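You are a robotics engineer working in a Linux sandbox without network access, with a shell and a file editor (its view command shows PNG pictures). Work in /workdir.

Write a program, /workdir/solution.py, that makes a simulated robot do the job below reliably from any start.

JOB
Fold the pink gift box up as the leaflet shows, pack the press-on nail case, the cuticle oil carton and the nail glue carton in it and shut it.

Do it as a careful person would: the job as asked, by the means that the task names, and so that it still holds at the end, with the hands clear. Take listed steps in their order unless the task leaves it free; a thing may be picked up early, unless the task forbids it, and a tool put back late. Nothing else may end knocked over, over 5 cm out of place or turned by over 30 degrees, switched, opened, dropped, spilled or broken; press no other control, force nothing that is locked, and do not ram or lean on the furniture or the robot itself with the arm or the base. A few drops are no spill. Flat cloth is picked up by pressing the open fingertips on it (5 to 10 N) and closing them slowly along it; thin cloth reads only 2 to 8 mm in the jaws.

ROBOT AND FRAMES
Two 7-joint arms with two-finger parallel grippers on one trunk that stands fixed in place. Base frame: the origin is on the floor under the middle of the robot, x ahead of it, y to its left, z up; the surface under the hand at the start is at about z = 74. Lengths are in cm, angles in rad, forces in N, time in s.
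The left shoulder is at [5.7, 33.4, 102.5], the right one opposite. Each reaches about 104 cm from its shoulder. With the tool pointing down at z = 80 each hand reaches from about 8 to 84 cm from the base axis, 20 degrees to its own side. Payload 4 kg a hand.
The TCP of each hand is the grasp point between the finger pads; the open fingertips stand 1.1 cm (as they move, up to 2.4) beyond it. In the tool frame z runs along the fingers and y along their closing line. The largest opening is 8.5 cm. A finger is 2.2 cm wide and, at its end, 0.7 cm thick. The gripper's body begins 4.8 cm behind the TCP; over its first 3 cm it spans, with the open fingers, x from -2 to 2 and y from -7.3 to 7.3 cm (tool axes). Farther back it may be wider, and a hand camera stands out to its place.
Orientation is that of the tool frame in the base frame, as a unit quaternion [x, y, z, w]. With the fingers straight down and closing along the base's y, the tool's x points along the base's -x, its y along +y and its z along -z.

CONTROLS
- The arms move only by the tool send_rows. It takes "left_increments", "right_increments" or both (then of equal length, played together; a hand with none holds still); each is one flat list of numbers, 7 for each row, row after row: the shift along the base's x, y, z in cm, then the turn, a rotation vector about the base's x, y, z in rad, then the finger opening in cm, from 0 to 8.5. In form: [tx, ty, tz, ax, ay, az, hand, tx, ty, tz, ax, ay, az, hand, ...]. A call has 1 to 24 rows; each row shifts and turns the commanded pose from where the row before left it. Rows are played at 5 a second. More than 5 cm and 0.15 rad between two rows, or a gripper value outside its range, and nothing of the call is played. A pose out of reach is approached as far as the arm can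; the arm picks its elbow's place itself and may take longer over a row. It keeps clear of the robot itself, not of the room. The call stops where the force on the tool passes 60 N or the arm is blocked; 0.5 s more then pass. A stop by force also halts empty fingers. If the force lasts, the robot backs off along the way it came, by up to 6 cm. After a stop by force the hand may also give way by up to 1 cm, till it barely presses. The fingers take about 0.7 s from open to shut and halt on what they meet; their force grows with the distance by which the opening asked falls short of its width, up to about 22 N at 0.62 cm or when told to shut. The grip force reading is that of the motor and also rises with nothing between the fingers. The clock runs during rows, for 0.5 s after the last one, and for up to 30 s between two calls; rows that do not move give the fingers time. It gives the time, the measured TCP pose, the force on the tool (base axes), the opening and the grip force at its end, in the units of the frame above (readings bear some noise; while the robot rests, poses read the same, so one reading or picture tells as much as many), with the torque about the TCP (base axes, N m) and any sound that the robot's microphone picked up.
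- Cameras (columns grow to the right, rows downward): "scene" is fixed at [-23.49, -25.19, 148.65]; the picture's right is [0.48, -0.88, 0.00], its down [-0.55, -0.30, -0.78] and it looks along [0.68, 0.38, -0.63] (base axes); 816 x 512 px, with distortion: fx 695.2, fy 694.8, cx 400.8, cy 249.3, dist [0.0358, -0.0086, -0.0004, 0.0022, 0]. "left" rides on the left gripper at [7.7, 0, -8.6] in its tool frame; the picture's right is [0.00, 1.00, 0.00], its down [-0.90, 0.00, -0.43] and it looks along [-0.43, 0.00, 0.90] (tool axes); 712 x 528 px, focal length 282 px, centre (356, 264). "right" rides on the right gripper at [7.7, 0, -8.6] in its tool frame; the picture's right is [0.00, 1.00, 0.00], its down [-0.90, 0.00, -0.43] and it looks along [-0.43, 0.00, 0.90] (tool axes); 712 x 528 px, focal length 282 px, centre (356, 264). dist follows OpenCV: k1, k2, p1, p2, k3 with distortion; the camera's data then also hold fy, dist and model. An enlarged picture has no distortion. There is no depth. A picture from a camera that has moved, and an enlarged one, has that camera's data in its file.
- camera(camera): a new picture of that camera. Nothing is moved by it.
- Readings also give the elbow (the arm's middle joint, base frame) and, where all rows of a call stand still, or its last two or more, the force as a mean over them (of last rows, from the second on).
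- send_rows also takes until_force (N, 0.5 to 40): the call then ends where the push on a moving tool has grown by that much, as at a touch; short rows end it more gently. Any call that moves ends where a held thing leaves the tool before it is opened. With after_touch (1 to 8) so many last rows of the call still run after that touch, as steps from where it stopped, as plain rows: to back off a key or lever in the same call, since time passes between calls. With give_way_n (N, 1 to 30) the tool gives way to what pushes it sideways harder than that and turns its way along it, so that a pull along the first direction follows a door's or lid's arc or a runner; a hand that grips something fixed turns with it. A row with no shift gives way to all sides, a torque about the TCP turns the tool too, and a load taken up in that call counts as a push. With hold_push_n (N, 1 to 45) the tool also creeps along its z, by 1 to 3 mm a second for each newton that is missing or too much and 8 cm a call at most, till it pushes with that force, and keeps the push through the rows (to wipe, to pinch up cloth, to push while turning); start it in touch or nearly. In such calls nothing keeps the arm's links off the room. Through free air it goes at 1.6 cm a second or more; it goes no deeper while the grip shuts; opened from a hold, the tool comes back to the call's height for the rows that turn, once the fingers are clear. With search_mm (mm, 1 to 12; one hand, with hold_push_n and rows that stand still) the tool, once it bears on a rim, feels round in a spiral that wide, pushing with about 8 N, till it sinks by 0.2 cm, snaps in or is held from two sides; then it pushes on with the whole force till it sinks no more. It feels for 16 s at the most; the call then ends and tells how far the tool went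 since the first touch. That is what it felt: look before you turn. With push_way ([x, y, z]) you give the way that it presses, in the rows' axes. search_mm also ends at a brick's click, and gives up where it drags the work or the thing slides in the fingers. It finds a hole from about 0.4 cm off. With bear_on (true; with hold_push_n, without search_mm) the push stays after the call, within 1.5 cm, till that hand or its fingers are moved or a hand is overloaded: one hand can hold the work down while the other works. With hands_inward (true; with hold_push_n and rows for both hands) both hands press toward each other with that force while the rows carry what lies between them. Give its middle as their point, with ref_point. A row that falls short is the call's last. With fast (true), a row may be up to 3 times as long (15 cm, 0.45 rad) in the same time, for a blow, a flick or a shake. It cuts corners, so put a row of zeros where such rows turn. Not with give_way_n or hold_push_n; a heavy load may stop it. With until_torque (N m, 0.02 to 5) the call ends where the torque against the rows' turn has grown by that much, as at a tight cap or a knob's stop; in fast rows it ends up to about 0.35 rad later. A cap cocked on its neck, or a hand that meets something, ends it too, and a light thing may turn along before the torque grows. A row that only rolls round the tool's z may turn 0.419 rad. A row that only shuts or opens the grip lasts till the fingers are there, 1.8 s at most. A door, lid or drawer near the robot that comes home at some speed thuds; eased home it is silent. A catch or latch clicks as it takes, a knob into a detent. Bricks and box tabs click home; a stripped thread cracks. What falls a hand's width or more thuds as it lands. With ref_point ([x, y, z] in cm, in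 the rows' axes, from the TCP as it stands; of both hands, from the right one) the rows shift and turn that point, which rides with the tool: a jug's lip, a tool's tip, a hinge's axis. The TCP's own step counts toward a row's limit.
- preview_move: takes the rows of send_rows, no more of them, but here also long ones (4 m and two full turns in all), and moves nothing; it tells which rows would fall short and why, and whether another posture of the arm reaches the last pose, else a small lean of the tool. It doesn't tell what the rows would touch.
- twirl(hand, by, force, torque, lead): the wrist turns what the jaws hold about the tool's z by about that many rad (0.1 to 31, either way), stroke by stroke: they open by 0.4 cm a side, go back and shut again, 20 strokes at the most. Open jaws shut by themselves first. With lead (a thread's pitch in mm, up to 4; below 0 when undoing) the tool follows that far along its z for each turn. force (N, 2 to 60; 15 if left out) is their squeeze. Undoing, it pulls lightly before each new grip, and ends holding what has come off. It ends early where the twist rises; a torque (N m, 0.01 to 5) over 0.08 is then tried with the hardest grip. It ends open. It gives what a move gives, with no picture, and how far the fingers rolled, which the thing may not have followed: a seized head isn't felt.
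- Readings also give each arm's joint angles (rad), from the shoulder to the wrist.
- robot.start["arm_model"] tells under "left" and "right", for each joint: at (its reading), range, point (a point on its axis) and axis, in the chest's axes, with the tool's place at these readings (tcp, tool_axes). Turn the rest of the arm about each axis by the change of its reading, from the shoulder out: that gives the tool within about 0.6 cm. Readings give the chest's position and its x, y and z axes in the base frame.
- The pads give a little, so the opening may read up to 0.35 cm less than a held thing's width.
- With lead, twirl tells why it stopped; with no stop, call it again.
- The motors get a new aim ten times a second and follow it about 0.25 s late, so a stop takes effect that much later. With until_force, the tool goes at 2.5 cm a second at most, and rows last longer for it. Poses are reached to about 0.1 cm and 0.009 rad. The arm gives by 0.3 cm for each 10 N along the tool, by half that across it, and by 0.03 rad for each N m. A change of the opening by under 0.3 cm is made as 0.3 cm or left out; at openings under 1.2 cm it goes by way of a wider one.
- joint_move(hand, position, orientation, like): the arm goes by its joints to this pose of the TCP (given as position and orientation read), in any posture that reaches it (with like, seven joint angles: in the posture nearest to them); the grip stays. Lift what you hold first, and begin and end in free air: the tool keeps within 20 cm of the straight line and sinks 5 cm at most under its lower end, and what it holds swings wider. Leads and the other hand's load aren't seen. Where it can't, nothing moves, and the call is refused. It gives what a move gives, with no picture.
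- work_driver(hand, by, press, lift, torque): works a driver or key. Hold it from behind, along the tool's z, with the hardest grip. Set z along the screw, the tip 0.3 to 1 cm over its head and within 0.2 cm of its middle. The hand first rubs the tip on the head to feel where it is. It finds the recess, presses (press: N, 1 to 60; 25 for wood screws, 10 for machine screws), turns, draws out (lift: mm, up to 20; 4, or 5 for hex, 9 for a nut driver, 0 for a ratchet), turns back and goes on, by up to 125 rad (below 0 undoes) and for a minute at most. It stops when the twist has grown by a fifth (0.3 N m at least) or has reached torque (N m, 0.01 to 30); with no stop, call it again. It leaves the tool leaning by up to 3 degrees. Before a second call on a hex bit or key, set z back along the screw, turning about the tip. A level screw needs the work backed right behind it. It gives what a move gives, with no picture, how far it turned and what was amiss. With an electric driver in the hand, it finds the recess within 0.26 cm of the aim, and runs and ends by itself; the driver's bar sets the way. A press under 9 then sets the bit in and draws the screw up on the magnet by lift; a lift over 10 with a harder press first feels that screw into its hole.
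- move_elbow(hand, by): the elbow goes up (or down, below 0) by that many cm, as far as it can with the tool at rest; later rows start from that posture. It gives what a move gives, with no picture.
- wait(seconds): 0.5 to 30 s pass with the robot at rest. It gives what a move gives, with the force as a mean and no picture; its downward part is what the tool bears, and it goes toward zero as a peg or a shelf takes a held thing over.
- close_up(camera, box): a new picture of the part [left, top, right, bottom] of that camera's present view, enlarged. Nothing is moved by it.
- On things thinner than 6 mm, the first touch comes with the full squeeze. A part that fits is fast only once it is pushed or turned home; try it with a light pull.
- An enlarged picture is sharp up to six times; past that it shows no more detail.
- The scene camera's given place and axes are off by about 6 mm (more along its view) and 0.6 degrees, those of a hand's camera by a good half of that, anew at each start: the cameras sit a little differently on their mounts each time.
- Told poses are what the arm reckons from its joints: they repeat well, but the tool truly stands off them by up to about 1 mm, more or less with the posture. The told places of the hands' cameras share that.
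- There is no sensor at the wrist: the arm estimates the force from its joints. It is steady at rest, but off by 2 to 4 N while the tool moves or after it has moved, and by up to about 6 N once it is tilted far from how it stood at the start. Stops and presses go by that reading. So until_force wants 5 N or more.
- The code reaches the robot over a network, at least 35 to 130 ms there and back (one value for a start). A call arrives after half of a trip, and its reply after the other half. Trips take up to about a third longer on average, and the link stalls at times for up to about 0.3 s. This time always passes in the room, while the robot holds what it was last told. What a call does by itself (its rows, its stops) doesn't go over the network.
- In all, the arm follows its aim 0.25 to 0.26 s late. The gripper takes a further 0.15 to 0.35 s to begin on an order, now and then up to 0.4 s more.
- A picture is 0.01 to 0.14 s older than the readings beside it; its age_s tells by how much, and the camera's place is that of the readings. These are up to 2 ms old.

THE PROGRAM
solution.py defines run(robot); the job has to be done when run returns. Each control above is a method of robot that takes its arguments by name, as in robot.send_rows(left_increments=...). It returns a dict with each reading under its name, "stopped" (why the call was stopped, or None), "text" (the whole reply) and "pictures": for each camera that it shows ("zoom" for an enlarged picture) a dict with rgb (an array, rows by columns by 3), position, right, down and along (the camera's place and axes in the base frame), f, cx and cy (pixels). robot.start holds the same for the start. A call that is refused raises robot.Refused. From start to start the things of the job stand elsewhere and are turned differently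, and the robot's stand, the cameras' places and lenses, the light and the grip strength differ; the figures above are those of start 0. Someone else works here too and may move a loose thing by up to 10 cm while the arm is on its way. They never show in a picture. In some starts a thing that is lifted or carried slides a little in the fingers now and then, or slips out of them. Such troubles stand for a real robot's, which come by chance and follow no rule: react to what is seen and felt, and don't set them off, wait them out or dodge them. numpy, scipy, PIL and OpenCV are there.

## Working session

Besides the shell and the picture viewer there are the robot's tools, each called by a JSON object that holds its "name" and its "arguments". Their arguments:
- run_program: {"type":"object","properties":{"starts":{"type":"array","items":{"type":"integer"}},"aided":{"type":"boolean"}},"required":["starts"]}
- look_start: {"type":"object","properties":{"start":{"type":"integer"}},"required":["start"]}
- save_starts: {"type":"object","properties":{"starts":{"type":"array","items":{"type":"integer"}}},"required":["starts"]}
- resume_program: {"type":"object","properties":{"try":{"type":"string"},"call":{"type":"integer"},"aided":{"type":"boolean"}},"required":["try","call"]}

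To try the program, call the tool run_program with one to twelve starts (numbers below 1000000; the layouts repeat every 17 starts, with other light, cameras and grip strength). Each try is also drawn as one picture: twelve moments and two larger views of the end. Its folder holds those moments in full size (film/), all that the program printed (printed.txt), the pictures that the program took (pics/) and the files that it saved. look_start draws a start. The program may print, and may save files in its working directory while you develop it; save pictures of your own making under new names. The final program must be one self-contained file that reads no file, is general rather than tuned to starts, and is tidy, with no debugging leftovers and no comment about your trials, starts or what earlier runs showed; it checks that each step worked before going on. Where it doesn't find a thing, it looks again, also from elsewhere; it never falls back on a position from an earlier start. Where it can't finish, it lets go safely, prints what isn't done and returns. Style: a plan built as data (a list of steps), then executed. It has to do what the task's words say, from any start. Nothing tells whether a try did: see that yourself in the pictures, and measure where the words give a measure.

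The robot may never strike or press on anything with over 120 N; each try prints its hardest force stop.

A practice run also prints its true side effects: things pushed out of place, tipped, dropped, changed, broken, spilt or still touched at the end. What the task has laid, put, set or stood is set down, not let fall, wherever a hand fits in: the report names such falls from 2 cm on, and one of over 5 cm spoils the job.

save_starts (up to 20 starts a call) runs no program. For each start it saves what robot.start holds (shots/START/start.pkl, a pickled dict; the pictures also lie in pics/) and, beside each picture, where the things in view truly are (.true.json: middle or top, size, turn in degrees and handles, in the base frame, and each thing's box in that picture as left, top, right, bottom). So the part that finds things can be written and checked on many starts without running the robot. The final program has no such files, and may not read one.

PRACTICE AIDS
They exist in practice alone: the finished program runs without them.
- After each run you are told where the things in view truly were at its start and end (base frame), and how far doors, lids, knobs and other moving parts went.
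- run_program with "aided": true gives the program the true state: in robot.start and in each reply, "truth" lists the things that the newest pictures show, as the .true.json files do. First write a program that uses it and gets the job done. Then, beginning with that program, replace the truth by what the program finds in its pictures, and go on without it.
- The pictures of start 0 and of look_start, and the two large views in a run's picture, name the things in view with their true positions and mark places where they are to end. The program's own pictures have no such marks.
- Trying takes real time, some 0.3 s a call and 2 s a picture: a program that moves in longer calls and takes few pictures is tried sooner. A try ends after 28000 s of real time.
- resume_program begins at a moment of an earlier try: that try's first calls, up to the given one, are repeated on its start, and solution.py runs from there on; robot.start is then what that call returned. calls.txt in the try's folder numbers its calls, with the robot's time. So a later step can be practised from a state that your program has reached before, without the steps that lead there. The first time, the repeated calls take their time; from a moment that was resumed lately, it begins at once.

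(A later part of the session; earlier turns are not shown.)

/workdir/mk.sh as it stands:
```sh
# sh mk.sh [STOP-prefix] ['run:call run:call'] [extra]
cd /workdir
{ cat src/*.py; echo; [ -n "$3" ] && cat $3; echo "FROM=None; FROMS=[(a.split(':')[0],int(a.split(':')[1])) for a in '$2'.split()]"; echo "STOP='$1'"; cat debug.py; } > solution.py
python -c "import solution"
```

{"name": "resume_program", "arguments": {"try": "074_start10219", "call": 391, "aided": true}}

```text
start 10219: the program ran to its end; ended at 926 s after 34 calls; force stops 0; side effects: none; picture: runs/085_start10219/film.png
truly, at the start (base frame, cm): pink gift box middle [41.5, 17.7, 74.1], turned -85.0 degrees; press-on nail case middle [29.7, -11.3, 75.6], turned 25.0 degrees; pink gift box inside top [41.6, 17.7, 74.3], turned -85.0 degrees; cuticle oil carton middle [36.9, -7.9, 75.8], turned -65.0 degrees; nail glue carton middle [43.1, -4.9, 75.6], turned -65.0 degrees; pink gift box back wall middle [49.8, 18.5, 74.1], turned to -0.0 degrees (shut 90.0, open 0.0); order board middle [36.2, -8.2, 74.4], turned -65.0 degrees; pink gift box front wall middle [33.2, 16.9, 74.1], turned to -0.0 degrees (shut 90.0, open 0.0); pink gift box left side middle [40.5, 28.0, 74.1], turned to 0.0 degrees (shut 90.0, open 0.0); pink gift box wall top middle [30.7, 16.7, 74.1], turned to -0.0 degrees (shut 90.0, open 0.0); pink gift box right side middle [42.4, 7.4, 74.1], turned to 0.0 degrees (shut 90.0, open 0.0); pink gift box left back ear middle [48.7, 28.7, 74.1], turned to 0.0 degrees (shut 90.0, open 0.0); pink gift box left front ear middle [32.0, 27.2, 74.1], turned to -0.0 degrees (shut 90.0, open 0.0); pink gift box right back ear middle [50.6, 8.2, 74.1], turned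 to 0.0 degrees (shut 90.0, open 0.0); pink gift box inner wall middle [28.3, 16.5, 74.1], turned to -0.0 degrees (shut 90.0, open 0.0); pink gift box right front ear middle [33.9, 6.7, 74.1], turned to -0.0 degrees (shut 90.0, open 0.0)
truly, at the end (base frame, cm): pink gift box middle [44.9, 16.3, 74.1], turned -84.0 degrees; pink gift box inside top [45.1, 16.3, 74.3], turned -84.0 degrees; pink gift box right lid wing middle [46.3, 8.7, 76.5], turned to 91.1 degrees (shut 90.0, open 0.0); pink gift box right side middle [45.8, 8.2, 76.3], turned to 89.8 degrees (shut 90.0, open 0.0); pink gift box left lid wing middle [44.6, 23.9, 76.5], turned to 92.3 degrees (shut 90.0, open 0.0); pink gift box left side middle [44.0, 24.4, 76.3], turned to 90.5 degrees (shut 90.0, open 0.0); pink gift box lid middle [45.6, 16.4, 78.1], turned to 96.1 degrees (shut 90.0, open 0.0); pink gift box back wall middle [51.1, 17.0, 76.3], turned to 87.3 degrees (shut 90.0, open 0.0); pink gift box wall top middle [39.1, 15.6, 78.4], turned to 90.7 degrees (shut 90.0, open 0.0); pink gift box inner wall middle [39.4, 15.7, 76.3], turned to 89.8 degrees (shut 90.0, open 0.0); pink gift box lid flap middle [39.9, 15.7, 76.1], turned to 81.7 degrees (shut 90.0, open 0.0); pink gift box front wall middle [38.8, 15.6, 76.3], turned to 89.4 degrees (shut 90.0, open 0.0); order board middle [36.2, -8.2, 74.4], turned -65.0 degrees; gift box leaflet middle [73.0, 54.7, 87.3], turned -99.0 degrees
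truly, parts that move: pink gift box back wall turns from 90 (shut) to 0 (open) degrees: -0 at the start, -0.2 to 90.6 on the way, 87.3 at the end; pink gift box front wall turns from 90 (shut) to 0 (open) degrees: -0 at the start, -0 to 90.7 on the way, 89.4 at the end; pink gift box left side turns from 90 (shut) to 0 (open) degrees: 0 at the start, 0 to 160.1 on the way, 90.5 at the end; pink gift box wall top turns from 90 (shut) to 0 (open) degrees: -0 at the start, -0 to 93.8 on the way, 90.7 at the end; pink gift box right side turns from 90 (shut) to 0 (open) degrees: 0 at the start, 0 to 157.6 on the way, 89.8 at the end; pink gift box left back ear turns from 90 (shut) to 0 (open) degrees: 0 at the start, -76.5 to 148.3 on the way, 89.4 at the end; pink gift box left front ear turns from 90 (shut) to 0 (open) degrees: -0 at the start, -76.5 to 145.2 on the way, 90 at the end; pink gift box right back ear turns from 90 (shut) to 0 (open) degrees: 0 at the start, -68.3 to 147.5 on the way, 89.3 at the end
 bw91 lid56 flap56 Lw94 Rw92 [-0.1  0. ] 0 l[5.7 5.1] F[0. 8.] r[-6.3  4.3] F[-4. 24.]
 bw84 lid75 flap92 Lw93 Rw92 [-0.1  0. ] 0 l[6.1 4.8] F[ 2. 30.] r[-6.   5.7] F[-4.  2.]
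 bw85 lid79 flap91 Lw92 Rw91 [-0. -0.] 0 l[6.1 4.7] F[ 1. 31.] r[-6.1  4.8] F[-2.  3.]
 bw87 lid94 flap85 Lw92 Rw91 [-0.1  0. ] 0 l[0.3 5. ] F[1. 2.] r[-6.1  4.6] F[-6. 20.]
 bw87 lid96 flap82 Lw92 Rw91 [-0.1  0.1] 0 l[1.  7.1] F[2. 1.] r[-9.1  9.7] F[-0.  2.]
#420 tucking the flap in: Ls=90/91 Rs=90/89 Lfe=90/80 Rfe=90/84 Lbe=89/89 Rbe=89/88 fw=89/89 wt=91/81 iw=90/87 bw=87/86 lid=96/92 flap=82/88 Lw=92/94 Rw=91/94 err[-0.17  0.05]-1 @45,16,-83 g((2.8), 410) F(31, 405)
calls 420 t 926 real 42
```

{"name": "resume_program", "arguments": {"try": "074_start71425", "call": 499, "aided": true}}

```text
start 71425: the program ran to its end; ended at 1142 s after 34 calls; force stops 0; side effects: none; picture: runs/086_start71425/film.png
truly, at the start (base frame, cm): pink gift box middle [52.8, 23.2, 74.1], turned -105.0 degrees; press-on nail case middle [45.3, -18.6, 75.6], turned 117.0 degrees; pink gift box inside top [53.0, 23.1, 74.3], turned -105.0 degrees; cuticle oil carton middle [41.7, -11.4, 75.8], turned 27.0 degrees; nail glue carton middle [38.7, -5.3, 75.6], turned 27.0 degrees; order board middle [42.1, -12.1, 74.4], turned 27.0 degrees; pink gift box front wall middle [44.8, 25.3, 74.1], turned to -0.0 degrees (shut 90.0, open 0.0); pink gift box wall top middle [42.4, 26.0, 74.1], turned to -0.0 degrees (shut 90.0, open 0.0); pink gift box left front ear middle [47.3, 35.3, 74.1], turned to -0.0 degrees (shut 90.0, open 0.0); pink gift box inner wall middle [40.0, 26.6, 74.1], turned to -0.0 degrees (shut 90.0, open 0.0); pink gift box left side middle [55.5, 33.1, 74.1], turned to 0.0 degrees (shut 90.0, open 0.0); pink gift box right back ear middle [58.1, 11.1, 74.1], turned to 0.0 degrees (shut 90.0, open 0.0); pink gift box right front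 ear middle [41.9, 15.4, 74.1], turned to -0.0 degrees (shut 90.0, open 0.0); pink gift box right side middle [50.1, 13.2, 74.1], turned to 0.0 degrees (shut 90.0, open 0.0); pink gift box right lid wing middle [66.2, 9.9, 74.1], turned to 0.0 degrees (shut 90.0, open 0.0); pink gift box left back ear middle [63.5, 30.9, 74.1], turned to 0.0 degrees (shut 90.0, open 0.0)
truly, at the end (base frame, cm): pink gift box middle [44.7, 16.1, 74.1], turned -83.0 degrees; pink gift box inside top [44.9, 16.1, 74.3], turned -83.0 degrees; pink gift box right lid wing middle [46.1, 8.6, 76.5], turned to 91.8 degrees (shut 90.0, open 0.0); pink gift box right side middle [45.7, 8.0, 76.3], turned to 89.8 degrees (shut 90.0, open 0.0); pink gift box left lid wing middle [44.4, 23.8, 76.5], turned to 91.7 degrees (shut 90.0, open 0.0); pink gift box left side middle [43.8, 24.2, 76.3], turned to 89.8 degrees (shut 90.0, open 0.0); pink gift box lid middle [45.4, 16.2, 78.1], turned to 96.0 degrees (shut 90.0, open 0.0); pink gift box back wall middle [50.9, 16.8, 76.3], turned to 87.3 degrees (shut 90.0, open 0.0); pink gift box wall top middle [38.9, 15.4, 78.4], turned to 91.7 degrees (shut 90.0, open 0.0); pink gift box inner wall middle [39.3, 15.5, 76.3], turned to 87.4 degrees (shut 90.0, open 0.0); pink gift box lid flap middle [39.7, 15.5, 76.1], turned to 83.4 degrees (shut 90.0, open 0.0); pink gift box front wall middle [38.6, 15.4, 76.3], turned to 89.3 degrees (shut 90.0, open 0.0); order board middle [42.1, -12.1, 74.4], turned 27.0 degrees; gift box leaflet middle [70.6, 58.8, 87.3], turned -84.0 degrees
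truly, parts that move: pink gift box front wall turns from 90 (shut) to 0 (open) degrees: -0 at the start, -0 to 90.6 on the way, 89.3 at the end; pink gift box wall top turns from 90 (shut) to 0 (open) degrees: -0 at the start, -0 to 91.9 on the way, 91.7 at the end; pink gift box left front ear turns from 90 (shut) to 0 (open) degrees: -0 at the start, -0 to 90.7 on the way, 89.5 at the end; pink gift box inner wall turns from 90 (shut) to 0 (open) degrees: -0 at the start, -0 to 87.4 on the way, 87.4 at the end; pink gift box left side turns from 90 (shut) to 0 (open) degrees: 0 at the start, 0 to 89.8 on the way, 89.8 at the end; pink gift box right back ear turns from 90 (shut) to 0 (open) degrees: 0 at the start, 0 to 90 on the way, 89.3 at the end; pink gift box right front ear turns from 90 (shut) to 0 (open) degrees: -0 at the start, -0 to -0 on the way, -0 at the end; pink gift box right side turns from 90 (shut) to 0 (open) degrees: 0 at the start, 0 to 89.8 on the way, 89.8 at the end
 bw91 lid62 flap59 Lw93 Rw93 [0.2 0.2] 1 l[5.6 5.1] F[-0. 11.] r[-6.3  4.3] F[-1. 24.]
 bw84 lid75 flap92 Lw93 Rw93 [0.2 0.1] 1 l[6.  4.9] F[ 1. 30.] r[-6.   5.7] F[1. 4.]
 bw85 lid78 flap91 Lw92 Rw92 [0.2 0.1] 1 l[5.9 4.9] F[-0. 29.] r[-6.1  4.8] F[-0.  4.]
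 bw87 lid91 flap88 Lw92 Rw92 [0.1 0.2] 1 l[0.4 5.3] F[1. 5.] r[-6.   4.6] F[-3. 19.]
 bw87 lid96 flap83 Lw92 Rw92 [0.1 0.2] 1 l[0.9 7.2] F[0. 0.] r[-9.2  9.7] F[3. 1.]
#528 tucking the flap in: Ls=90/89 Rs=90/84 Lfe=90/83 Rfe~84 Lbe=89/87 Rbe=89/87 fw=89/89 wt=92/94 iw=87/87 bw=87/86 lid=96/90 flap=83/88 Lw=92/93 Rw=92/94 err[-0.08  0.17]0 @45,16,-83 g((2.6), 518) F(29, 513)
calls 528 t 1142 real 43
```

```bash
cd /workdir; sh mk.sh; python -c "
print([17*k+l for k,l in zip(range(6001,9000,211),(10,15,16,4,0,1,6,7,11,13,14,2))])"
```

```text
[102027, 105619, 109207, 112782, 116365, 119953, 123545, 127133, 130724, 134313, 137901, 141476]
```

{"name": "run_program", "arguments": {"starts": [102027,105619,109207,112782,116365,119953,123545,127133,130724,134313,137901,141476]}}

```text
start 102027: the program ran to its end; ended at 917 s after 425 calls; force stops 0; side effects: none; picture: runs/087_start102027/film.png
truly, at the start (base frame, cm): pink gift box middle [42.5, 5.5, 74.1], turned -71.0 degrees; press-on nail case middle [37.1, -17.9, 75.6], turned -4.0 degrees; pink gift box inside top [42.6, 5.6, 74.3], turned -71.0 degrees; cuticle oil carton middle [45.1, -18.5, 75.8], turned -94.0 degrees; nail glue carton middle [51.9, -19.0, 75.6], turned -94.0 degrees; pink gift box back wall middle [50.3, 8.2, 74.1], turned to -0.0 degrees (shut 90.0, open 0.0); pink gift box lid middle [57.7, 10.8, 74.1], turned to -0.0 degrees (shut 90.0, open 0.0); pink gift box left lid wing middle [55.0, 19.6, 74.1], turned to 0.0 degrees (shut 90.0, open 0.0); pink gift box left back ear middle [46.9, 17.9, 74.1], turned to 0.0 degrees (shut 90.0, open 0.0); pink gift box right lid wing middle [61.0, 2.1, 74.1], turned to 0.0 degrees (shut 90.0, open 0.0);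 pink gift box right back ear middle [53.6, -1.5, 74.1], turned to 0.0 degrees (shut 90.0, open 0.0); pink gift box lid flap middle [64.7, 13.1, 74.1], turned to 0.0 degrees (shut 90.0, open 0.0); order board middle [44.3, -18.4, 74.4], turned -94.0 degrees; pink gift box left side middle [39.1, 15.3, 74.1], turned to 0.0 degrees (shut 90.0, open 0.0); pink gift box right side middle [45.8, -4.2, 74.1], turned to 0.0 degrees (shut 90.0, open 0.0); pink gift box front wall middle [34.6, 2.8, 74.1], turned to -0.0 degrees (shut 90.0, open 0.0)
truly, at the end (base frame, cm): pink gift box middle [40.6, 3.2, 74.1], turned -84.0 degrees; pink gift box inside top [40.8, 3.3, 74.3], turned -84.0 degrees; pink gift box left lid wing middle [40.4, 10.9, 76.5], turned to 91.1 degrees (shut 90.0, open 0.0); pink gift box left side middle [39.8, 11.3, 76.3], turned to 90.4 degrees (shut 90.0, open 0.0); pink gift box right lid wing middle [42.0, -4.3, 76.5], turned to 92.9 degrees (shut 90.0, open 0.0); pink gift box right side middle [41.5, -4.9, 76.3], turned to 90.0 degrees (shut 90.0, open 0.0); pink gift box lid middle [41.3, 3.3, 78.1], turned to 96.0 degrees (shut 90.0, open 0.0); pink gift box wall top middle [34.8, 2.6, 78.4], turned to 91.9 degrees (shut 90.0, open 0.0); order board middle [44.3, -18.4, 74.4], turned -94.0 degrees; pink gift box back wall middle [46.9, 3.9, 76.3], turned to 87.3 degrees (shut 90.0, open 0.0); pink gift box inner wall middle [35.2, 2.7, 76.3], turned to 87.2 degrees (shut 90.0, open 0.0); pink gift box front wall middle [34.5, 2.6, 76.3], turned to 89.3 degrees (shut 90.0, open 0.0); pink gift box lid flap middle [35.7, 2.7, 76.1], turned to 83.4 degrees (shut 90.0, open 0.0); gift box leaflet middle [72.3, 42.9, 87.3], turned -95.0 degrees
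truly, parts that move: pink gift box back wall turns from 90 (shut) to 0 (open) degrees: -0 at the start, -0.1 to 90.6 on the way, 87.3 at the end; pink gift box lid turns from 90 (shut) to 0 (open) degrees: -0 at the start, -0.2 to 96.2 on the way, 96 at the end; pink gift box left lid wing turns from 90 (shut) to 0 (open) degrees: 0 at the start, 0 to 160.5 on the way, 91.1 at the end; pink gift box left back ear turns from 90 (shut) to 0 (open) degrees: 0 at the start, -73.3 to 149.3 on the way, 89.4 at the end; pink gift box right lid wing turns from 90 (shut) to 0 (open) degrees: 0 at the start, 0 to 163.7 on the way, 92.9 at the end; pink gift box right back ear turns from 90 (shut) to 0 (open) degrees: 0 at the start, -71.9 to 147.6 on the way, 89.4 at the end; pink gift box lid flap turns from 90 (shut) to 0 (open) degrees: 0 at the start, 0 to 105.1 on the way, 83.4 at the end; pink gift box left side turns from 90 (shut) to 0 (open) degrees: 0 at the start, 0 to 159.1 on the way, 90.4 at the end
The box is folded, packed and shut.
calls 425 t 917 real 561

start 105619: the program ran to its end; ended at 997 s after 448 calls; force stops 0; side effects: none; picture: runs/087_start105619/film.png
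truly, at the start (base frame, cm): pink gift box middle [44.6, 23.1, 74.1], turned -93.0 degrees; press-on nail case middle [45.9, -9.3, 75.6], turned -129.0 degrees; pink gift box inside top [44.8, 23.1, 74.3], turned -93.0 degrees; cuticle oil carton middle [40.9, -15.5, 75.8], turned 141.0 degrees; nail glue carton middle [36.7, -20.8, 75.6], turned 141.0 degrees; pink gift box back wall middle [52.9, 22.7, 74.1], turned to -0.0 degrees (shut 90.0, open 0.0); pink gift box left back ear middle [53.3, 33.0, 74.1], turned to 0.0 degrees (shut 90.0, open 0.0); pink gift box right back ear middle [52.3, 12.4, 74.1], turned to 0.0 degrees (shut 90.0, open 0.0); pink gift box left side middle [45.1, 33.4, 74.1], turned to 0.0 degrees (shut 90.0, open 0.0); pink gift box right side middle [44.1, 12.8, 74.1], turned to 0.0 degrees (shut 90.0, open 0.0); pink gift box lid middle [60.7, 22.3, 74.1], turned to -0.0 degrees (shut 90.0, open 0.0); pink gift box front wall middle [36.3, 23.5, 74.1], turned to -0.0 degrees (shut 90.0, open 0.0); pink gift box left lid wing middle [61.4, 31.6, 74.1], turned to 0.0 degrees (shut 90.0, open 0.0); order board middle [41.4, -14.9, 74.4], turned 141.0 degrees; pink gift box right lid wing middle [60.5, 13.0, 74.1], turned to 0.0 degrees (shut 90.0, open 0.0); pink gift box wall top middle [33.8, 23.6, 74.1], turned to -0.0 degrees (shut 90.0, open 0.0)
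truly, at the end (base frame, cm): pink gift box middle [45.0, 14.3, 74.1], turned -84.0 degrees; pink gift box inside top [45.2, 14.3, 74.3], turned -84.0 degrees; pink gift box right lid wing middle [46.3, 6.7, 76.5], turned to 92.6 degrees (shut 90.0, open 0.0); pink gift box left lid wing middle [44.8, 21.9, 76.5], turned to 93.6 degrees (shut 90.0, open 0.0); pink gift box right side middle [45.8, 6.2, 76.3], turned to 89.8 degrees (shut 90.0, open 0.0); pink gift box left side middle [44.2, 22.4, 76.3], turned to 89.8 degrees (shut 90.0, open 0.0); pink gift box lid middle [45.7, 14.3, 78.1], turned to 96.0 degrees (shut 90.0, open 0.0); pink gift box wall top middle [39.2, 13.7, 78.4], turned to 91.1 degrees (shut 90.0, open 0.0); pink gift box back wall middle [51.2, 14.9, 76.3], turned to 87.3 degrees (shut 90.0, open 0.0); pink gift box inner wall middle [39.6, 13.7, 76.3], turned to 88.0 degrees (shut 90.0, open 0.0); pink gift box lid flap middle [40.0, 13.8, 76.1], turned to 83.5 degrees (shut 90.0, open 0.0); pink gift box front wall middle [38.8, 13.7, 76.3], turned to 89.3 degrees (shut 90.0, open 0.0); order board middle [41.4, -14.9, 74.4], turned 141.0 degrees; gift box leaflet middle [70.5, 55.5, 87.3], turned -89.0 degrees
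truly, parts that move: pink gift box back wall turns from 90 (shut) to 0 (open) degrees: -0 at the start, -0.3 to 90.7 on the way, 87.3 at the end; pink gift box left back ear turns from 90 (shut) to 0 (open) degrees: 0 at the start, -74.2 to 146.4 on the way, 89.4 at the end; pink gift box right back ear turns from 90 (shut) to 0 (open) degrees: 0 at the start, -71 to 147 on the way, 89.4 at the end; pink gift box left side turns from 90 (shut) to 0 (open) degrees: 0 at the start, 0 to 159.4 on the way, 89.8 at the end; pink gift box right side turns from 90 (shut) to 0 (open) degrees: 0 at the start, 0 to 158.5 on the way, 89.8 at the end; pink gift box lid turns from 90 (shut) to 0 (open) degrees: -0 at the start, -0.4 to 96.2 on the way, 96 at the end; pink gift box front wall turns from 90 (shut) to 0 (open) degrees: -0 at the start, -0 to 90.7 on the way, 89.3 at the end; pink gift box left lid wing turns from 90 (shut) to 0 (open) degrees: 0 at the start, 0 to 163.4 on the way, 93.6 at the end
folding the left wing: not done yet
The box is folded, packed and shut.
calls 448 t 997 real 622

start 109207: the program ran to its end; ended at 970 s after 444 calls; force stops 0; side effects: none; picture: runs/087_start109207/film.png
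truly, at the start (base frame, cm): pink gift box middle [52.1, 24.0, 74.1], turned -118.0 degrees; press-on nail case middle [60.0, -2.9, 75.6], turned -134.0 degrees; pink gift box inside top [52.2, 23.9, 74.3], turned -118.0 degrees; cuticle oil carton middle [54.4, -8.7, 75.8], turned 136.0 degrees; nail glue carton middle [49.7, -13.6, 75.6], turned 136.0 degrees; order board middle [55.0, -8.1, 74.4], turned 136.0 degrees; pink gift box front wall middle [44.7, 27.9, 74.1], turned to -0.0 degrees (shut 90.0, open 0.0); pink gift box wall top middle [42.5, 29.1, 74.1], turned to -0.0 degrees (shut 90.0, open 0.0); pink gift box inner wall middle [40.4, 30.3, 74.1], turned to -0.0 degrees (shut 90.0, open 0.0); pink gift box right front ear middle [39.7, 18.9, 74.1], turned to -0.0 degrees (shut 90.0, open 0.0); pink gift box right side middle [47.2, 14.9, 74.1], turned to 0.0 degrees (shut 90.0, open 0.0); pink gift box left front ear middle [49.4, 37.1, 74.1], turned to -0.0 degrees (shut 90.0, open 0.0); pink gift box left side middle [56.9, 33.1, 74.1], turned to 0.0 degrees (shut 90.0, open 0.0); pink gift box back wall middle [59.4, 20.1, 74.1], turned to -0.0 degrees (shut 90.0, open 0.0); pink gift box right back ear middle [54.5, 11.0, 74.1], turned to 0.0 degrees (shut 90.0, open 0.0); pink gift box left back ear middle [64.2, 29.2, 74.1], turned to 0.0 degrees (shut 90.0, open 0.0)
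truly, at the end (base frame, cm): pink gift box middle [44.0, 17.4, 74.1], turned -84.0 degrees; pink gift box inside top [44.2, 17.4, 74.3], turned -84.0 degrees; pink gift box left lid wing middle [43.8, 25.0, 76.5], turned to 92.9 degrees (shut 90.0, open 0.0); pink gift box left side middle [43.2, 25.5, 76.3], turned to 89.8 degrees (shut 90.0, open 0.0); pink gift box right lid wing middle [45.3, 9.8, 76.5], turned to 90.1 degrees (shut 90.0, open 0.0); pink gift box right side middle [44.9, 9.2, 76.3], turned to 89.8 degrees (shut 90.0, open 0.0); pink gift box lid middle [44.7, 17.4, 78.1], turned to 96.0 degrees (shut 90.0, open 0.0); pink gift box wall top middle [38.2, 16.8, 78.4], turned to 91.7 degrees (shut 90.0, open 0.0); pink gift box back wall middle [50.3, 18.0, 76.3], turned to 87.3 degrees (shut 90.0, open 0.0); pink gift box inner wall middle [38.6, 16.8, 76.3], turned to 87.3 degrees (shut 90.0, open 0.0); pink gift box front wall middle [37.9, 16.7, 76.3], turned to 89.3 degrees (shut 90.0, open 0.0); pink gift box lid flap middle [39.1, 16.9, 76.1], turned to 83.4 degrees (shut 90.0, open 0.0); order board middle [55.0, -8.1, 74.4], turned 136.0 degrees
truly, parts that move: pink gift box front wall turns from 90 (shut) to 0 (open) degrees: -0 at the start, -0.2 to 90.8 on the way, 89.3 at the end; pink gift box wall top turns from 90 (shut) to 0 (open) degrees: -0 at the start, -0 to 97.4 on the way, 91.7 at the end; pink gift box inner wall turns from 90 (shut) to 0 (open) degrees: -0 at the start, -0 to 109.9 on the way, 87.3 at the end; pink gift box right front ear turns from 90 (shut) to 0 (open) degrees: -0 at the start, -59.9 to 147.3 on the way, 89.5 at the end; pink gift box right side turns from 90 (shut) to 0 (open) degrees: 0 at the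 start, 0 to 155.2 on the way, 89.8 at the end; pink gift box left front ear turns from 90 (shut) to 0 (open) degrees: -0 at the start, -72.7 to 145.8 on the way, 89.5 at the end; pink gift box left side turns from 90 (shut) to 0 (open) degrees: 0 at the start, 0 to 159 on the way, 89.8 at the end; pink gift box back wall turns from 90 (shut) to 0 (open) degrees: -0 at the start, -0.1 to 90.7 on the way, 87.3 at the end
packing the cuticle oil carton: the cuticle oil carton has slipped from the fingers
packing the cuticle oil carton: not done yet
The box is folded, packed and shut.
calls 444 t 970 real 568

start 112782: the program ran to its end; ended at 924 s after 426 calls; force stops 0; side effects: none; picture: runs/087_start112782/film.png
truly, at the start (base frame, cm): pink gift box middle [48.6, 17.8, 74.1], turned -75.0 degrees; press-on nail case middle [42.1, -5.2, 75.6], turned -97.0 degrees; pink gift box inside top [48.8, 17.8, 74.3], turned -75.0 degrees; cuticle oil carton middle [41.1, -13.1, 75.8], turned 173.0 degrees; nail glue carton middle [40.3, -19.9, 75.6], turned 173.0 degrees; pink gift box back wall middle [56.7, 19.9, 74.1], turned to -0.0 degrees (shut 90.0, open 0.0); pink gift box left side middle [46.0, 27.8, 74.1], turned to 0.0 degrees (shut 90.0, open 0.0); pink gift box left back ear middle [54.0, 29.8, 74.1], turned to 0.0 degrees (shut 90.0, open 0.0); pink gift box front wall middle [40.6, 15.7, 74.1], turned to -0.0 degrees (shut 90.0, open 0.0); pink gift box right side middle [51.2, 7.8, 74.1], turned to 0.0 degrees (shut 90.0, open 0.0); pink gift box wall top middle [38.2, 15.1, 74.1], turned to -0.0 degrees (shut 90.0, open 0.0); pink gift box right back ear middle [59.2, 9.9, 74.1], turned to 0.0 degrees (shut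 90.0, open 0.0); pink gift box left front ear middle [37.8, 25.6, 74.1], turned to -0.0 degrees (shut 90.0, open 0.0); pink gift box lid middle [64.2, 21.8, 74.1], turned to -0.0 degrees (shut 90.0, open 0.0); pink gift box inner wall middle [35.8, 14.5, 74.1], turned to -0.0 degrees (shut 90.0, open 0.0); pink gift box left lid wing middle [62.2, 30.9, 74.1], turned to 0.0 degrees (shut 90.0, open 0.0)
truly, at the end (base frame, cm): pink gift box middle [45.0, 15.5, 74.1], turned -84.0 degrees; pink gift box inside top [45.1, 15.5, 74.3], turned -84.0 degrees; pink gift box left lid wing middle [44.7, 23.1, 76.5], turned to 91.7 degrees (shut 90.0, open 0.0); pink gift box left side middle [44.1, 23.6, 76.3], turned to 89.8 degrees (shut 90.0, open 0.0); pink gift box right lid wing middle [46.3, 7.9, 76.5], turned to 90.4 degrees (shut 90.0, open 0.0); pink gift box right side middle [45.8, 7.4, 76.3], turned to 89.8 degrees (shut 90.0, open 0.0); pink gift box lid middle [45.7, 15.5, 78.1], turned to 96.0 degrees (shut 90.0, open 0.0); pink gift box wall top middle [39.1, 14.8, 78.4], turned to 90.7 degrees (shut 90.0, open 0.0); pink gift box back wall middle [51.2, 16.1, 76.3], turned to 87.3 degrees (shut 90.0, open 0.0); pink gift box inner wall middle [39.5, 14.9, 76.3], turned to 88.3 degrees (shut 90.0, open 0.0); pink gift box front wall middle [38.8, 14.8, 76.3], turned to 89.3 degrees (shut 90.0, open 0.0); pink gift box lid flap middle [40.0, 14.9, 76.1], turned to 83.4 degrees (shut 90.0, open 0.0); order board middle [41.2, -12.3, 74.4], turned 173.0 degrees; gift box leaflet middle [72.5, 54.8, 87.3], turned -107.0 degrees
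truly, parts that move: pink gift box back wall turns from 90 (shut) to 0 (open) degrees: -0 at the start, -0.2 to 90.6 on the way, 87.3 at the end; pink gift box left side turns from 90 (shut) to 0 (open) degrees: 0 at the start, 0 to 158.6 on the way, 89.8 at the end; pink gift box left back ear turns from 90 (shut) to 0 (open) degrees: 0 at the start, -71.4 to 146.9 on the way, 89.4 at the end; pink gift box front wall turns from 90 (shut) to 0 (open) degrees: -0 at the start, -0.3 to 90.7 on the way, 89.3 at the end; pink gift box right side turns from 90 (shut) to 0 (open) degrees: 0 at the start, 0 to 158.4 on the way, 89.8 at the end; pink gift box wall top turns from 90 (shut) to 0 (open) degrees: -0 at the start, -0 to 93.7 on the way, 90.7 at the end; pink gift box right back ear turns from 90 (shut) to 0 (open) degrees: 0 at the start, -70.9 to 146.5 on the way, 89.4 at the end; pink gift box left front ear turns from 90 (shut) to 0 (open) degrees: -0 at the start, -71.5 to 146.6 on the way, 89.5 at the end
The box is folded, packed and shut.
calls 426 t 924 real 561

start 116365: the program ran to its end; ended at 318 s after 133 calls; force stops 0; side effects: none; picture: runs/087_start116365/film.png
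truly, at the start (base frame, cm): pink gift box middle [42.1, 19.0, 74.1], turned -144.0 degrees; press-on nail case middle [49.4, -16.4, 75.6], turned 175.0 degrees; pink gift box inside top [42.2, 18.9, 74.3], turned -144.0 degrees; cuticle oil carton middle [41.4, -15.8, 75.8], turned 85.0 degrees; nail glue carton middle [34.6, -15.2, 75.6], turned 85.0 degrees; pink gift box left side middle [50.4, 25.1, 74.1], turned to 0.0 degrees (shut 90.0, open 0.0); pink gift box left front ear middle [45.4, 32.0, 74.1], turned to -0.0 degrees (shut 90.0, open 0.0); pink gift box left back ear middle [55.3, 18.4, 74.1], turned to 0.0 degrees (shut 90.0, open 0.0); gift box leaflet middle [65.3, 53.1, 87.3], turned -103.0 degrees; pink gift box front wall middle [37.2, 25.8, 74.1], turned to -0.0 degrees (shut 90.0, open 0.0); pink gift box wall top middle [35.7, 27.8, 74.1], turned to -0.0 degrees (shut 90.0, open 0.0); pink gift box inner wall middle [34.3, 29.8, 74.1], turned to -0.0 degrees (shut 90.0, open 0.0); pink gift box back wall middle [47.0, 12.3, 74.1], turned to -0.0 degrees (shut 90.0, open 0.0); order board middle [42.2, -15.8, 74.4], turned 85.0 degrees; pink gift box left lid wing middle [59.2, 11.2, 74.1], turned to 0.0 degrees (shut 90.0, open 0.0); pink gift box lid middle [51.5, 5.9, 74.1], turned to -0.0 degrees (shut 90.0, open 0.0)
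truly, at the end (base frame, cm): pink gift box middle [45.0, 10.9, 74.1], turned -85.0 degrees; press-on nail case middle [49.4, -16.4, 75.6], turned 175.0 degrees; pink gift box inside top [45.1, 10.9, 74.3], turned -85.0 degrees; cuticle oil carton middle [41.4, -15.8, 75.8], turned 85.0 degrees; nail glue carton middle [34.6, -15.2, 75.6], turned 85.0 degrees; pink gift box right back ear middle [53.6, 2.1, 76.2], turned to -31.6 degrees (shut 90.0, open 0.0); pink gift box right side middle [45.7, 2.7, 76.3], turned to 87.8 degrees (shut 90.0, open 0.0); pink gift box left back ear middle [52.3, 21.9, 74.2], turned to 0.1 degrees (shut 90.0, open 0.0); pink gift box left side middle [44.1, 21.2, 74.2], turned to 0.1 degrees (shut 90.0, open 0.0); pink gift box right front ear middle [37.7, 0.6, 76.2], turned to -31.6 degrees (shut 90.0, open 0.0); pink gift box left lid wing middle [60.5, 21.6, 74.2], turned to 0.0 degrees (shut 90.0, open 0.0); pink gift box right lid wing middle [62.1, 3.1, 74.2], turned to 0.0 degrees (shut 90.0, open 0.0); order board middle [42.2, -15.8, 74.4], turned 85.0 degrees; pink gift box back wall middle [53.2, 11.6, 74.2], turned to 0.0 degrees (shut 90.0, open 0.0); pink gift box left front ear middle [35.6, 20.4, 74.2], turned to 0.1 degrees (shut 90.0, open 0.0); pink gift box lid middle [61.0, 12.3, 74.2], turned to -0.0 degrees (shut 90.0, open 0.0)
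truly, parts that move: pink gift box left side turns from 90 (shut) to 0 (open) degrees: 0 at the start, 0 to 0.1 on the way, 0.1 at the end; pink gift box left front ear turns from 90 (shut) to 0 (open) degrees: -0 at the start, -0 to 0.1 on the way, 0.1 at the end; pink gift box left back ear turns from 90 (shut) to 0 (open) degrees: 0 at the start, 0 to 0.1 on the way, 0.1 at the end; pink gift box front wall turns from 90 (shut) to 0 (open) degrees: -0 at the start, -0 to -0 on the way, 0 at the end; pink gift box wall top turns from 90 (shut) to 0 (open) degrees: -0 at the start, -0 to -0 on the way, -0 at the end; pink gift box inner wall turns from 90 (shut) to 0 (open) degrees: -0 at the start, -0 to -0 on the way, -0 at the end; pink gift box back wall turns from 90 (shut) to 0 (open) degrees: -0 at the start, -0 to 0.2 on the way, 0 at the end; pink gift box left lid wing turns from 90 (shut) to 0 (open) degrees: 0 at the start, 0 to 0 on the way, 0 at the end
making room for the tray: not done yet
making room for the tray: not done yet
making room for the tray: not done yet
making room for the tray: not done yet
making room for the tray: not done yet
making room for the tray: not done yet
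Giving up: making room for the tray did not work.
Not done: making room for the tray, raising the left side, folding in the left ears, folding in the right ears, raising the front wall, locking the front wall, making room for the lid, creasing the back wall, folding the left wing, folding the flap, folding the right wing, setting the tray down, packing the press-on nail case, packing the cuticle oil carton, packing the nail glue carton, tucking the flap in, pressing the lid home
calls 133 t 318 real 174

start 119953: the program ran to its end; ended at 964 s after 428 calls; force stops 0; side effects: none; picture: runs/087_start119953/film.png
truly, at the start (base frame, cm): pink gift box middle [52.4, 28.2, 74.1], turned -127.0 degrees; press-on nail case middle [52.6, -1.2, 75.6], turned -96.0 degrees; pink gift box inside top [52.5, 28.1, 74.3], turned -127.0 degrees; cuticle oil carton middle [51.7, -9.2, 75.8], turned 174.0 degrees; nail glue carton middle [50.9, -16.0, 75.6], turned 174.0 degrees; pink gift box right side middle [46.2, 19.9, 74.1], turned to 0.0 degrees (shut 90.0, open 0.0); pink gift box right back ear middle [52.8, 15.0, 74.1], turned to 0.0 degrees (shut 90.0, open 0.0); pink gift box right front ear middle [39.4, 25.1, 74.1], turned to -0.0 degrees (shut 90.0, open 0.0); pink gift box back wall middle [59.0, 23.2, 74.1], turned to -0.0 degrees (shut 90.0, open 0.0); pink gift box front wall middle [45.7, 33.2, 74.1], turned to -0.0 degrees (shut 90.0, open 0.0); pink gift box wall top middle [43.7, 34.7, 74.1], turned to -0.0 degrees (shut 90.0, open 0.0); order board middle [51.8, -8.4, 74.4], turned 174.0 degrees; pink gift box inner wall middle [41.8, 36.2, 74.1], turned to -0.0 degrees (shut 90.0, open 0.0); pink gift box left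 side middle [58.6, 36.4, 74.1], turned to 0.0 degrees (shut 90.0, open 0.0); pink gift box right lid wing middle [59.9, 10.9, 74.1], turned to 0.0 degrees (shut 90.0, open 0.0); pink gift box lid middle [65.3, 18.5, 74.1], turned to -0.0 degrees (shut 90.0, open 0.0)
truly, at the end (base frame, cm): pink gift box middle [42.0, 20.9, 74.1], turned -84.0 degrees; pink gift box inside top [42.2, 20.9, 74.3], turned -84.0 degrees; pink gift box left lid wing middle [41.8, 28.6, 76.5], turned to 92.9 degrees (shut 90.0, open 0.0); pink gift box left side middle [41.2, 29.0, 76.3], turned to 90.3 degrees (shut 90.0, open 0.0); pink gift box right lid wing middle [43.3, 13.3, 76.5], turned to 90.8 degrees (shut 90.0, open 0.0); pink gift box right side middle [42.8, 12.8, 76.3], turned to 89.9 degrees (shut 90.0, open 0.0); pink gift box lid middle [42.7, 21.0, 78.1], turned to 96.0 degrees (shut 90.0, open 0.0); pink gift box wall top middle [36.2, 20.3, 78.4], turned to 92.9 degrees (shut 90.0, open 0.0); pink gift box inner wall middle [36.5, 20.4, 76.3], turned to 87.2 degrees (shut 90.0, open 0.0); pink gift box back wall middle [48.2, 21.5, 76.3], turned to 87.3 degrees (shut 90.0, open 0.0); pink gift box front wall middle [35.8, 20.3, 76.3], turned to 89.4 degrees (shut 90.0, open 0.0); pink gift box lid flap middle [37.0, 20.4, 76.1], turned to 82.2 degrees (shut 90.0, open 0.0); order board middle [51.8, -8.4, 74.4], turned 173.0 degrees
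truly, parts that move: pink gift box right side turns from 90 (shut) to 0 (open) degrees: 0 at the start, 0 to 157 on the way, 89.9 at the end; pink gift box right back ear turns from 90 (shut) to 0 (open) degrees: 0 at the start, -66 to 148.1 on the way, 89.4 at the end; pink gift box right front ear turns from 90 (shut) to 0 (open) degrees: -0 at the start, -66 to 147.3 on the way, 89.5 at the end; pink gift box back wall turns from 90 (shut) to 0 (open) degrees: -0 at the start, -0.2 to 90.7 on the way, 87.3 at the end; pink gift box front wall turns from 90 (shut) to 0 (open) degrees: -0 at the start, -0 to 90.7 on the way, 89.4 at the end; pink gift box wall top turns from 90 (shut) to 0 (open) degrees: -0 at the start, -0 to 98.7 on the way, 92.9 at the end; pink gift box inner wall turns from 90 (shut) to 0 (open) degrees: -0 at the start, -0 to 109.9 on the way, 87.2 at the end; pink gift box left side turns from 90 (shut) to 0 (open) degrees: 0 at the start, 0 to 158.7 on the way, 90.3 at the end
The box is folded, packed and shut.
calls 428 t 964 real 568

start 123545: the program ran to its end; ended at 963 s after 422 calls; force stops 0; side effects: none; picture: runs/087_start123545/film.png
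truly, at the start (base frame, cm): pink gift box middle [41.2, 15.9, 74.1], turned -95.0 degrees; press-on nail case middle [39.8, -12.3, 75.6], turned -122.0 degrees; pink gift box inside top [41.4, 15.8, 74.3], turned -95.0 degrees; cuticle oil carton middle [35.6, -19.1, 75.8], turned 148.0 degrees; nail glue carton middle [32.0, -24.8, 75.6], turned 148.0 degrees; pink gift box back wall middle [49.5, 15.2, 74.1], turned to -0.0 degrees (shut 90.0, open 0.0); pink gift box lid middle [57.3, 14.5, 74.1], turned to -0.0 degrees (shut 90.0, open 0.0); order board middle [36.0, -18.4, 74.4], turned 148.0 degrees; pink gift box left back ear middle [50.3, 25.4, 74.1], turned to 0.0 degrees (shut 90.0, open 0.0); pink gift box left lid wing middle [58.3, 23.7, 74.1], turned to 0.0 degrees (shut 90.0, open 0.0); pink gift box right back ear middle [48.6, 4.9, 74.1], turned to 0.0 degrees (shut 90.0, open 0.0); pink gift box right lid wing middle [56.8, 5.2, 74.1], turned to 0.0 degrees (shut 90.0, open 0.0); pink gift box lid flap middle [64.6, 13.9, 74.1], turned to 0.0 degrees (shut 90.0, open 0.0); pink gift box left side middle [42.1, 26.1, 74.1], turned to 0.0 degrees (shut 90.0, open 0.0); pink gift box right side middle [40.3, 5.6, 74.1], turned to 0.0 degrees (shut 90.0, open 0.0); pink gift box front wall middle [32.9, 16.5, 74.1], turned to -0.0 degrees (shut 90.0, open 0.0)
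truly, at the end (base frame, cm): pink gift box middle [43.2, 7.3, 74.1], turned -85.0 degrees; pink gift box inside top [43.4, 7.3, 74.3], turned -85.0 degrees; pink gift box left lid wing middle [43.1, 14.9, 76.5], turned to 91.2 degrees (shut 90.0, open 0.0); pink gift box left side middle [42.5, 15.4, 76.3], turned to 90.1 degrees (shut 90.0, open 0.0); pink gift box right lid wing middle [44.5, -0.3, 76.5], turned to 92.9 degrees (shut 90.0, open 0.0); pink gift box right side middle [44.0, -0.9, 76.3], turned to 89.8 degrees (shut 90.0, open 0.0); pink gift box lid middle [43.9, 7.3, 78.1], turned to 96.0 degrees (shut 90.0, open 0.0); pink gift box wall top middle [37.4, 6.8, 78.4], turned to 91.9 degrees (shut 90.0, open 0.0); pink gift box inner wall middle [37.8, 6.8, 76.3], turned to 87.1 degrees (shut 90.0, open 0.0); pink gift box back wall middle [49.5, 7.8, 76.3], turned to 87.3 degrees (shut 90.0, open 0.0); pink gift box front wall middle [37.1, 6.7, 76.3], turned to 89.3 degrees (shut 90.0, open 0.0); pink gift box lid flap middle [38.3, 6.8, 76.1], turned to 83.4 degrees (shut 90.0, open 0.0); order board middle [36.0, -18.4, 74.4], turned 148.0 degrees; gift box leaflet middle [69.1, 48.1, 87.3], turned -96.0 degrees
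truly, parts that move: pink gift box back wall turns from 90 (shut) to 0 (open) degrees: -0 at the start, -0.2 to 90.6 on the way, 87.3 at the end; pink gift box lid turns from 90 (shut) to 0 (open) degrees: -0 at the start, -0.2 to 96.2 on the way, 96 at the end; pink gift box left back ear turns from 90 (shut) to 0 (open) degrees: 0 at the start, -74.2 to 147.7 on the way, 89.4 at the end; pink gift box left lid wing turns from 90 (shut) to 0 (open) degrees: 0 at the start, 0 to 161.2 on the way, 91.2 at the end; pink gift box right back ear turns from 90 (shut) to 0 (open) degrees: 0 at the start, -71.7 to 146.6 on the way, 89.4 at the end; pink gift box right lid wing turns from 90 (shut) to 0 (open) degrees: 0 at the start, 0 to 164.4 on the way, 92.9 at the end; pink gift box lid flap turns from 90 (shut) to 0 (open) degrees: 0 at the start, 0 to 100.5 on the way, 83.4 at the end; pink gift box left side turns from 90 (shut) to 0 (open) degrees: 0 at the start, 0 to 159.4 on the way, 90.1 at the end
The box is folded, packed and shut.
calls 422 t 963 real 596

start 127133: the program ran to its end; ended at 982 s after 438 calls; force stops 0; side effects: none; picture: runs/087_start127133/film.png
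truly, at the start (base frame, cm): pink gift box middle [39.7, 1.9, 74.2], turned 45.0 degrees; press-on nail case middle [42.9, -33.1, 75.7], turned 117.0 degrees; pink gift box inside top [39.6, 2.1, 74.3], turned 45.0 degrees; cuticle oil carton middle [39.3, -26.0, 75.8], turned 27.0 degrees; nail glue carton middle [36.2, -20.0, 75.7], turned 27.0 degrees; pink gift box left side middle [32.4, -5.4, 74.2], turned to -0.2 degrees (shut 90.0, open 0.0); pink gift box back wall middle [33.8, 7.8, 74.2], turned to -0.0 degrees (shut 90.0, open 0.0); pink gift box front wall middle [45.6, -3.9, 74.2], turned to -0.0 degrees (shut 90.0, open 0.0); pink gift box left back ear middle [26.6, 0.5, 74.2], turned to 0.0 degrees (shut 90.0, open 0.0); pink gift box wall top middle [47.4, -5.7, 74.2], turned to -0.0 degrees (shut 90.0, open 0.0); pink gift box left front ear middle [38.5, -11.4, 74.2], turned to -0.2 degrees (shut 90.0, open 0.0); pink gift box right side middle [47.0, 9.3, 74.2], turned to 0.0 degrees (shut 90.0, open 0.0); pink gift box inner wall middle [49.1, -7.4, 74.2], turned to -0.0 degrees (shut 90.0, open 0.0); pink gift box right back ear middle [41.1, 15.1, 74.2], turned to 0.0 degrees (shut 90.0, open 0.0); pink gift box right front ear middle [53.0, 3.2, 74.2], turned to -0.0 degrees (shut 90.0, open 0.0); pink gift box lid middle [28.3, 13.3, 74.2], turned to 0.0 degrees (shut 90.0, open 0.0)
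truly, at the end (base frame, cm): pink gift box middle [40.5, 2.0, 74.1], turned -84.0 degrees; pink gift box inside top [40.7, 2.0, 74.3], turned -84.0 degrees; pink gift box left lid wing middle [40.3, 9.6, 76.5], turned to 93.1 degrees (shut 90.0, open 0.0); pink gift box left side middle [39.7, 10.1, 76.3], turned to 89.8 degrees (shut 90.0, open 0.0); pink gift box right lid wing middle [41.8, -5.6, 76.5], turned to 91.3 degrees (shut 90.0, open 0.0); pink gift box right side middle [41.3, -6.1, 76.3], turned to 90.0 degrees (shut 90.0, open 0.0); pink gift box lid middle [41.2, 2.1, 78.1], turned to 96.0 degrees (shut 90.0, open 0.0); pink gift box wall top middle [34.7, 1.4, 78.4], turned to 91.1 degrees (shut 90.0, open 0.0); pink gift box back wall middle [46.7, 2.6, 76.3], turned to 87.3 degrees (shut 90.0, open 0.0); pink gift box inner wall middle [35.1, 1.4, 76.3], turned to 88.1 degrees (shut 90.0, open 0.0); pink gift box front wall middle [34.4, 1.4, 76.3], turned to 89.3 degrees (shut 90.0, open 0.0); pink gift box lid flap middle [35.5, 1.5, 76.1], turned to 83.3 degrees (shut 90.0, open 0.0); order board middle [39.4, -26.7, 74.4], turned 28.0 degrees; gift box leaflet middle [66.9, 43.8, 87.3], turned -100.0 degrees
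truly, parts that move: pink gift box left side turns from 90 (shut) to 0 (open) degrees: -0.2 at the start, -0.2 to 159.3 on the way, 89.8 at the end; pink gift box back wall turns from 90 (shut) to 0 (open) degrees: -0 at the start, -0.2 to 90.6 on the way, 87.3 at the end; pink gift box front wall turns from 90 (shut) to 0 (open) degrees: -0 at the start, -0 to 90.7 on the way, 89.3 at the end; pink gift box left back ear turns from 90 (shut) to 0 (open) degrees: 0 at the start, -73.7 to 146.8 on the way, 89.4 at the end; pink gift box wall top turns from 90 (shut) to 0 (open) degrees: -0 at the start, -0 to 93.8 on the way, 91.1 at the end; pink gift box left front ear turns from 90 (shut) to 0 (open) degrees: -0.2 at the start, -73.7 to 145.9 on the way, 89.5 at the end; pink gift box right side turns from 90 (shut) to 0 (open) degrees: 0 at the start, 0 to 159.3 on the way, 90 at the end; pink gift box inner wall turns from 90 (shut) to 0 (open) degrees: -0 at the start, -0 to 132.2 on the way, 88.1 at the end
Giving up: the box does not look as it should.
Not done: pressing the lid home
calls 438 t 982 real 622

start 130724: the program ran to its end; ended at 938 s after 426 calls; force stops 0; side effects: none; picture: runs/087_start130724/film.png
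truly, at the start (base frame, cm): pink gift box middle [37.3, 3.8, 74.1], turned -98.0 degrees; press-on nail case middle [46.6, -30.1, 75.6], turned 156.0 degrees; pink gift box inside top [37.5, 3.8, 74.3], turned -98.0 degrees; cuticle oil carton middle [39.3, -26.8, 75.8], turned 66.0 degrees; nail glue carton middle [33.1, -24.0, 75.6], turned 66.0 degrees; pink gift box back wall middle [45.5, 2.7, 74.1], turned to -0.0 degrees (shut 90.0, open 0.0); pink gift box left back ear middle [46.9, 12.9, 74.1], turned to 0.0 degrees (shut 90.0, open 0.0); pink gift box left side middle [38.7, 14.0, 74.1], turned to 0.0 degrees (shut 90.0, open 0.0); pink gift box lid middle [53.3, 1.6, 74.1], turned to -0.0 degrees (shut 90.0, open 0.0); pink gift box left lid wing middle [54.8, 10.7, 74.1], turned to 0.0 degrees (shut 90.0, open 0.0); order board middle [40.0, -27.1, 74.4], turned 66.0 degrees; pink gift box right back ear middle [44.0, -7.5, 74.1], turned to 0.0 degrees (shut 90.0, open 0.0); pink gift box right lid wing middle [52.2, -7.7, 74.1], turned to 0.0 degrees (shut 90.0, open 0.0); pink gift box front wall middle [29.0, 5.0, 74.1], turned to -0.0 degrees (shut 90.0, open 0.0); pink gift box lid flap middle [60.5, 0.5, 74.1], turned to 0.0 degrees (shut 90.0, open 0.0); pink gift box right side middle [35.8, -6.4, 74.1], turned to 0.0 degrees (shut 90.0, open 0.0)
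truly, at the end (base frame, cm): pink gift box middle [37.6, -2.3, 74.1], turned -80.0 degrees; pink gift box inside top [37.8, -2.2, 74.3], turned -80.0 degrees; pink gift box left lid wing middle [36.8, 5.4, 76.5], turned to 92.0 degrees (shut 90.0, open 0.0); pink gift box left side middle [36.2, 5.8, 76.3], turned to 89.9 degrees (shut 90.0, open 0.0); pink gift box right side middle [39.1, -10.3, 76.3], turned to 89.8 degrees (shut 90.0, open 0.0); pink gift box right lid wing middle [39.5, -9.7, 76.5], turned to 92.3 degrees (shut 90.0, open 0.0); pink gift box wall top middle [31.9, -3.3, 78.4], turned to 92.3 degrees (shut 90.0, open 0.0); pink gift box lid middle [38.3, -2.1, 78.1], turned to 96.0 degrees (shut 90.0, open 0.0); order board middle [40.0, -27.1, 74.4], turned 66.0 degrees; pink gift box inner wall middle [32.3, -3.2, 76.3], turned to 86.8 degrees (shut 90.0, open 0.0); pink gift box front wall middle [31.6, -3.4, 76.3], turned to 89.3 degrees (shut 90.0, open 0.0); pink gift box back wall middle [43.8, -1.1, 76.3], turned to 87.3 degrees (shut 90.0, open 0.0); pink gift box lid flap middle [32.7, -3.2, 76.1], turned to 83.4 degrees (shut 90.0, open 0.0); gift box leaflet middle [63.7, 37.9, 87.3], turned -74.0 degrees
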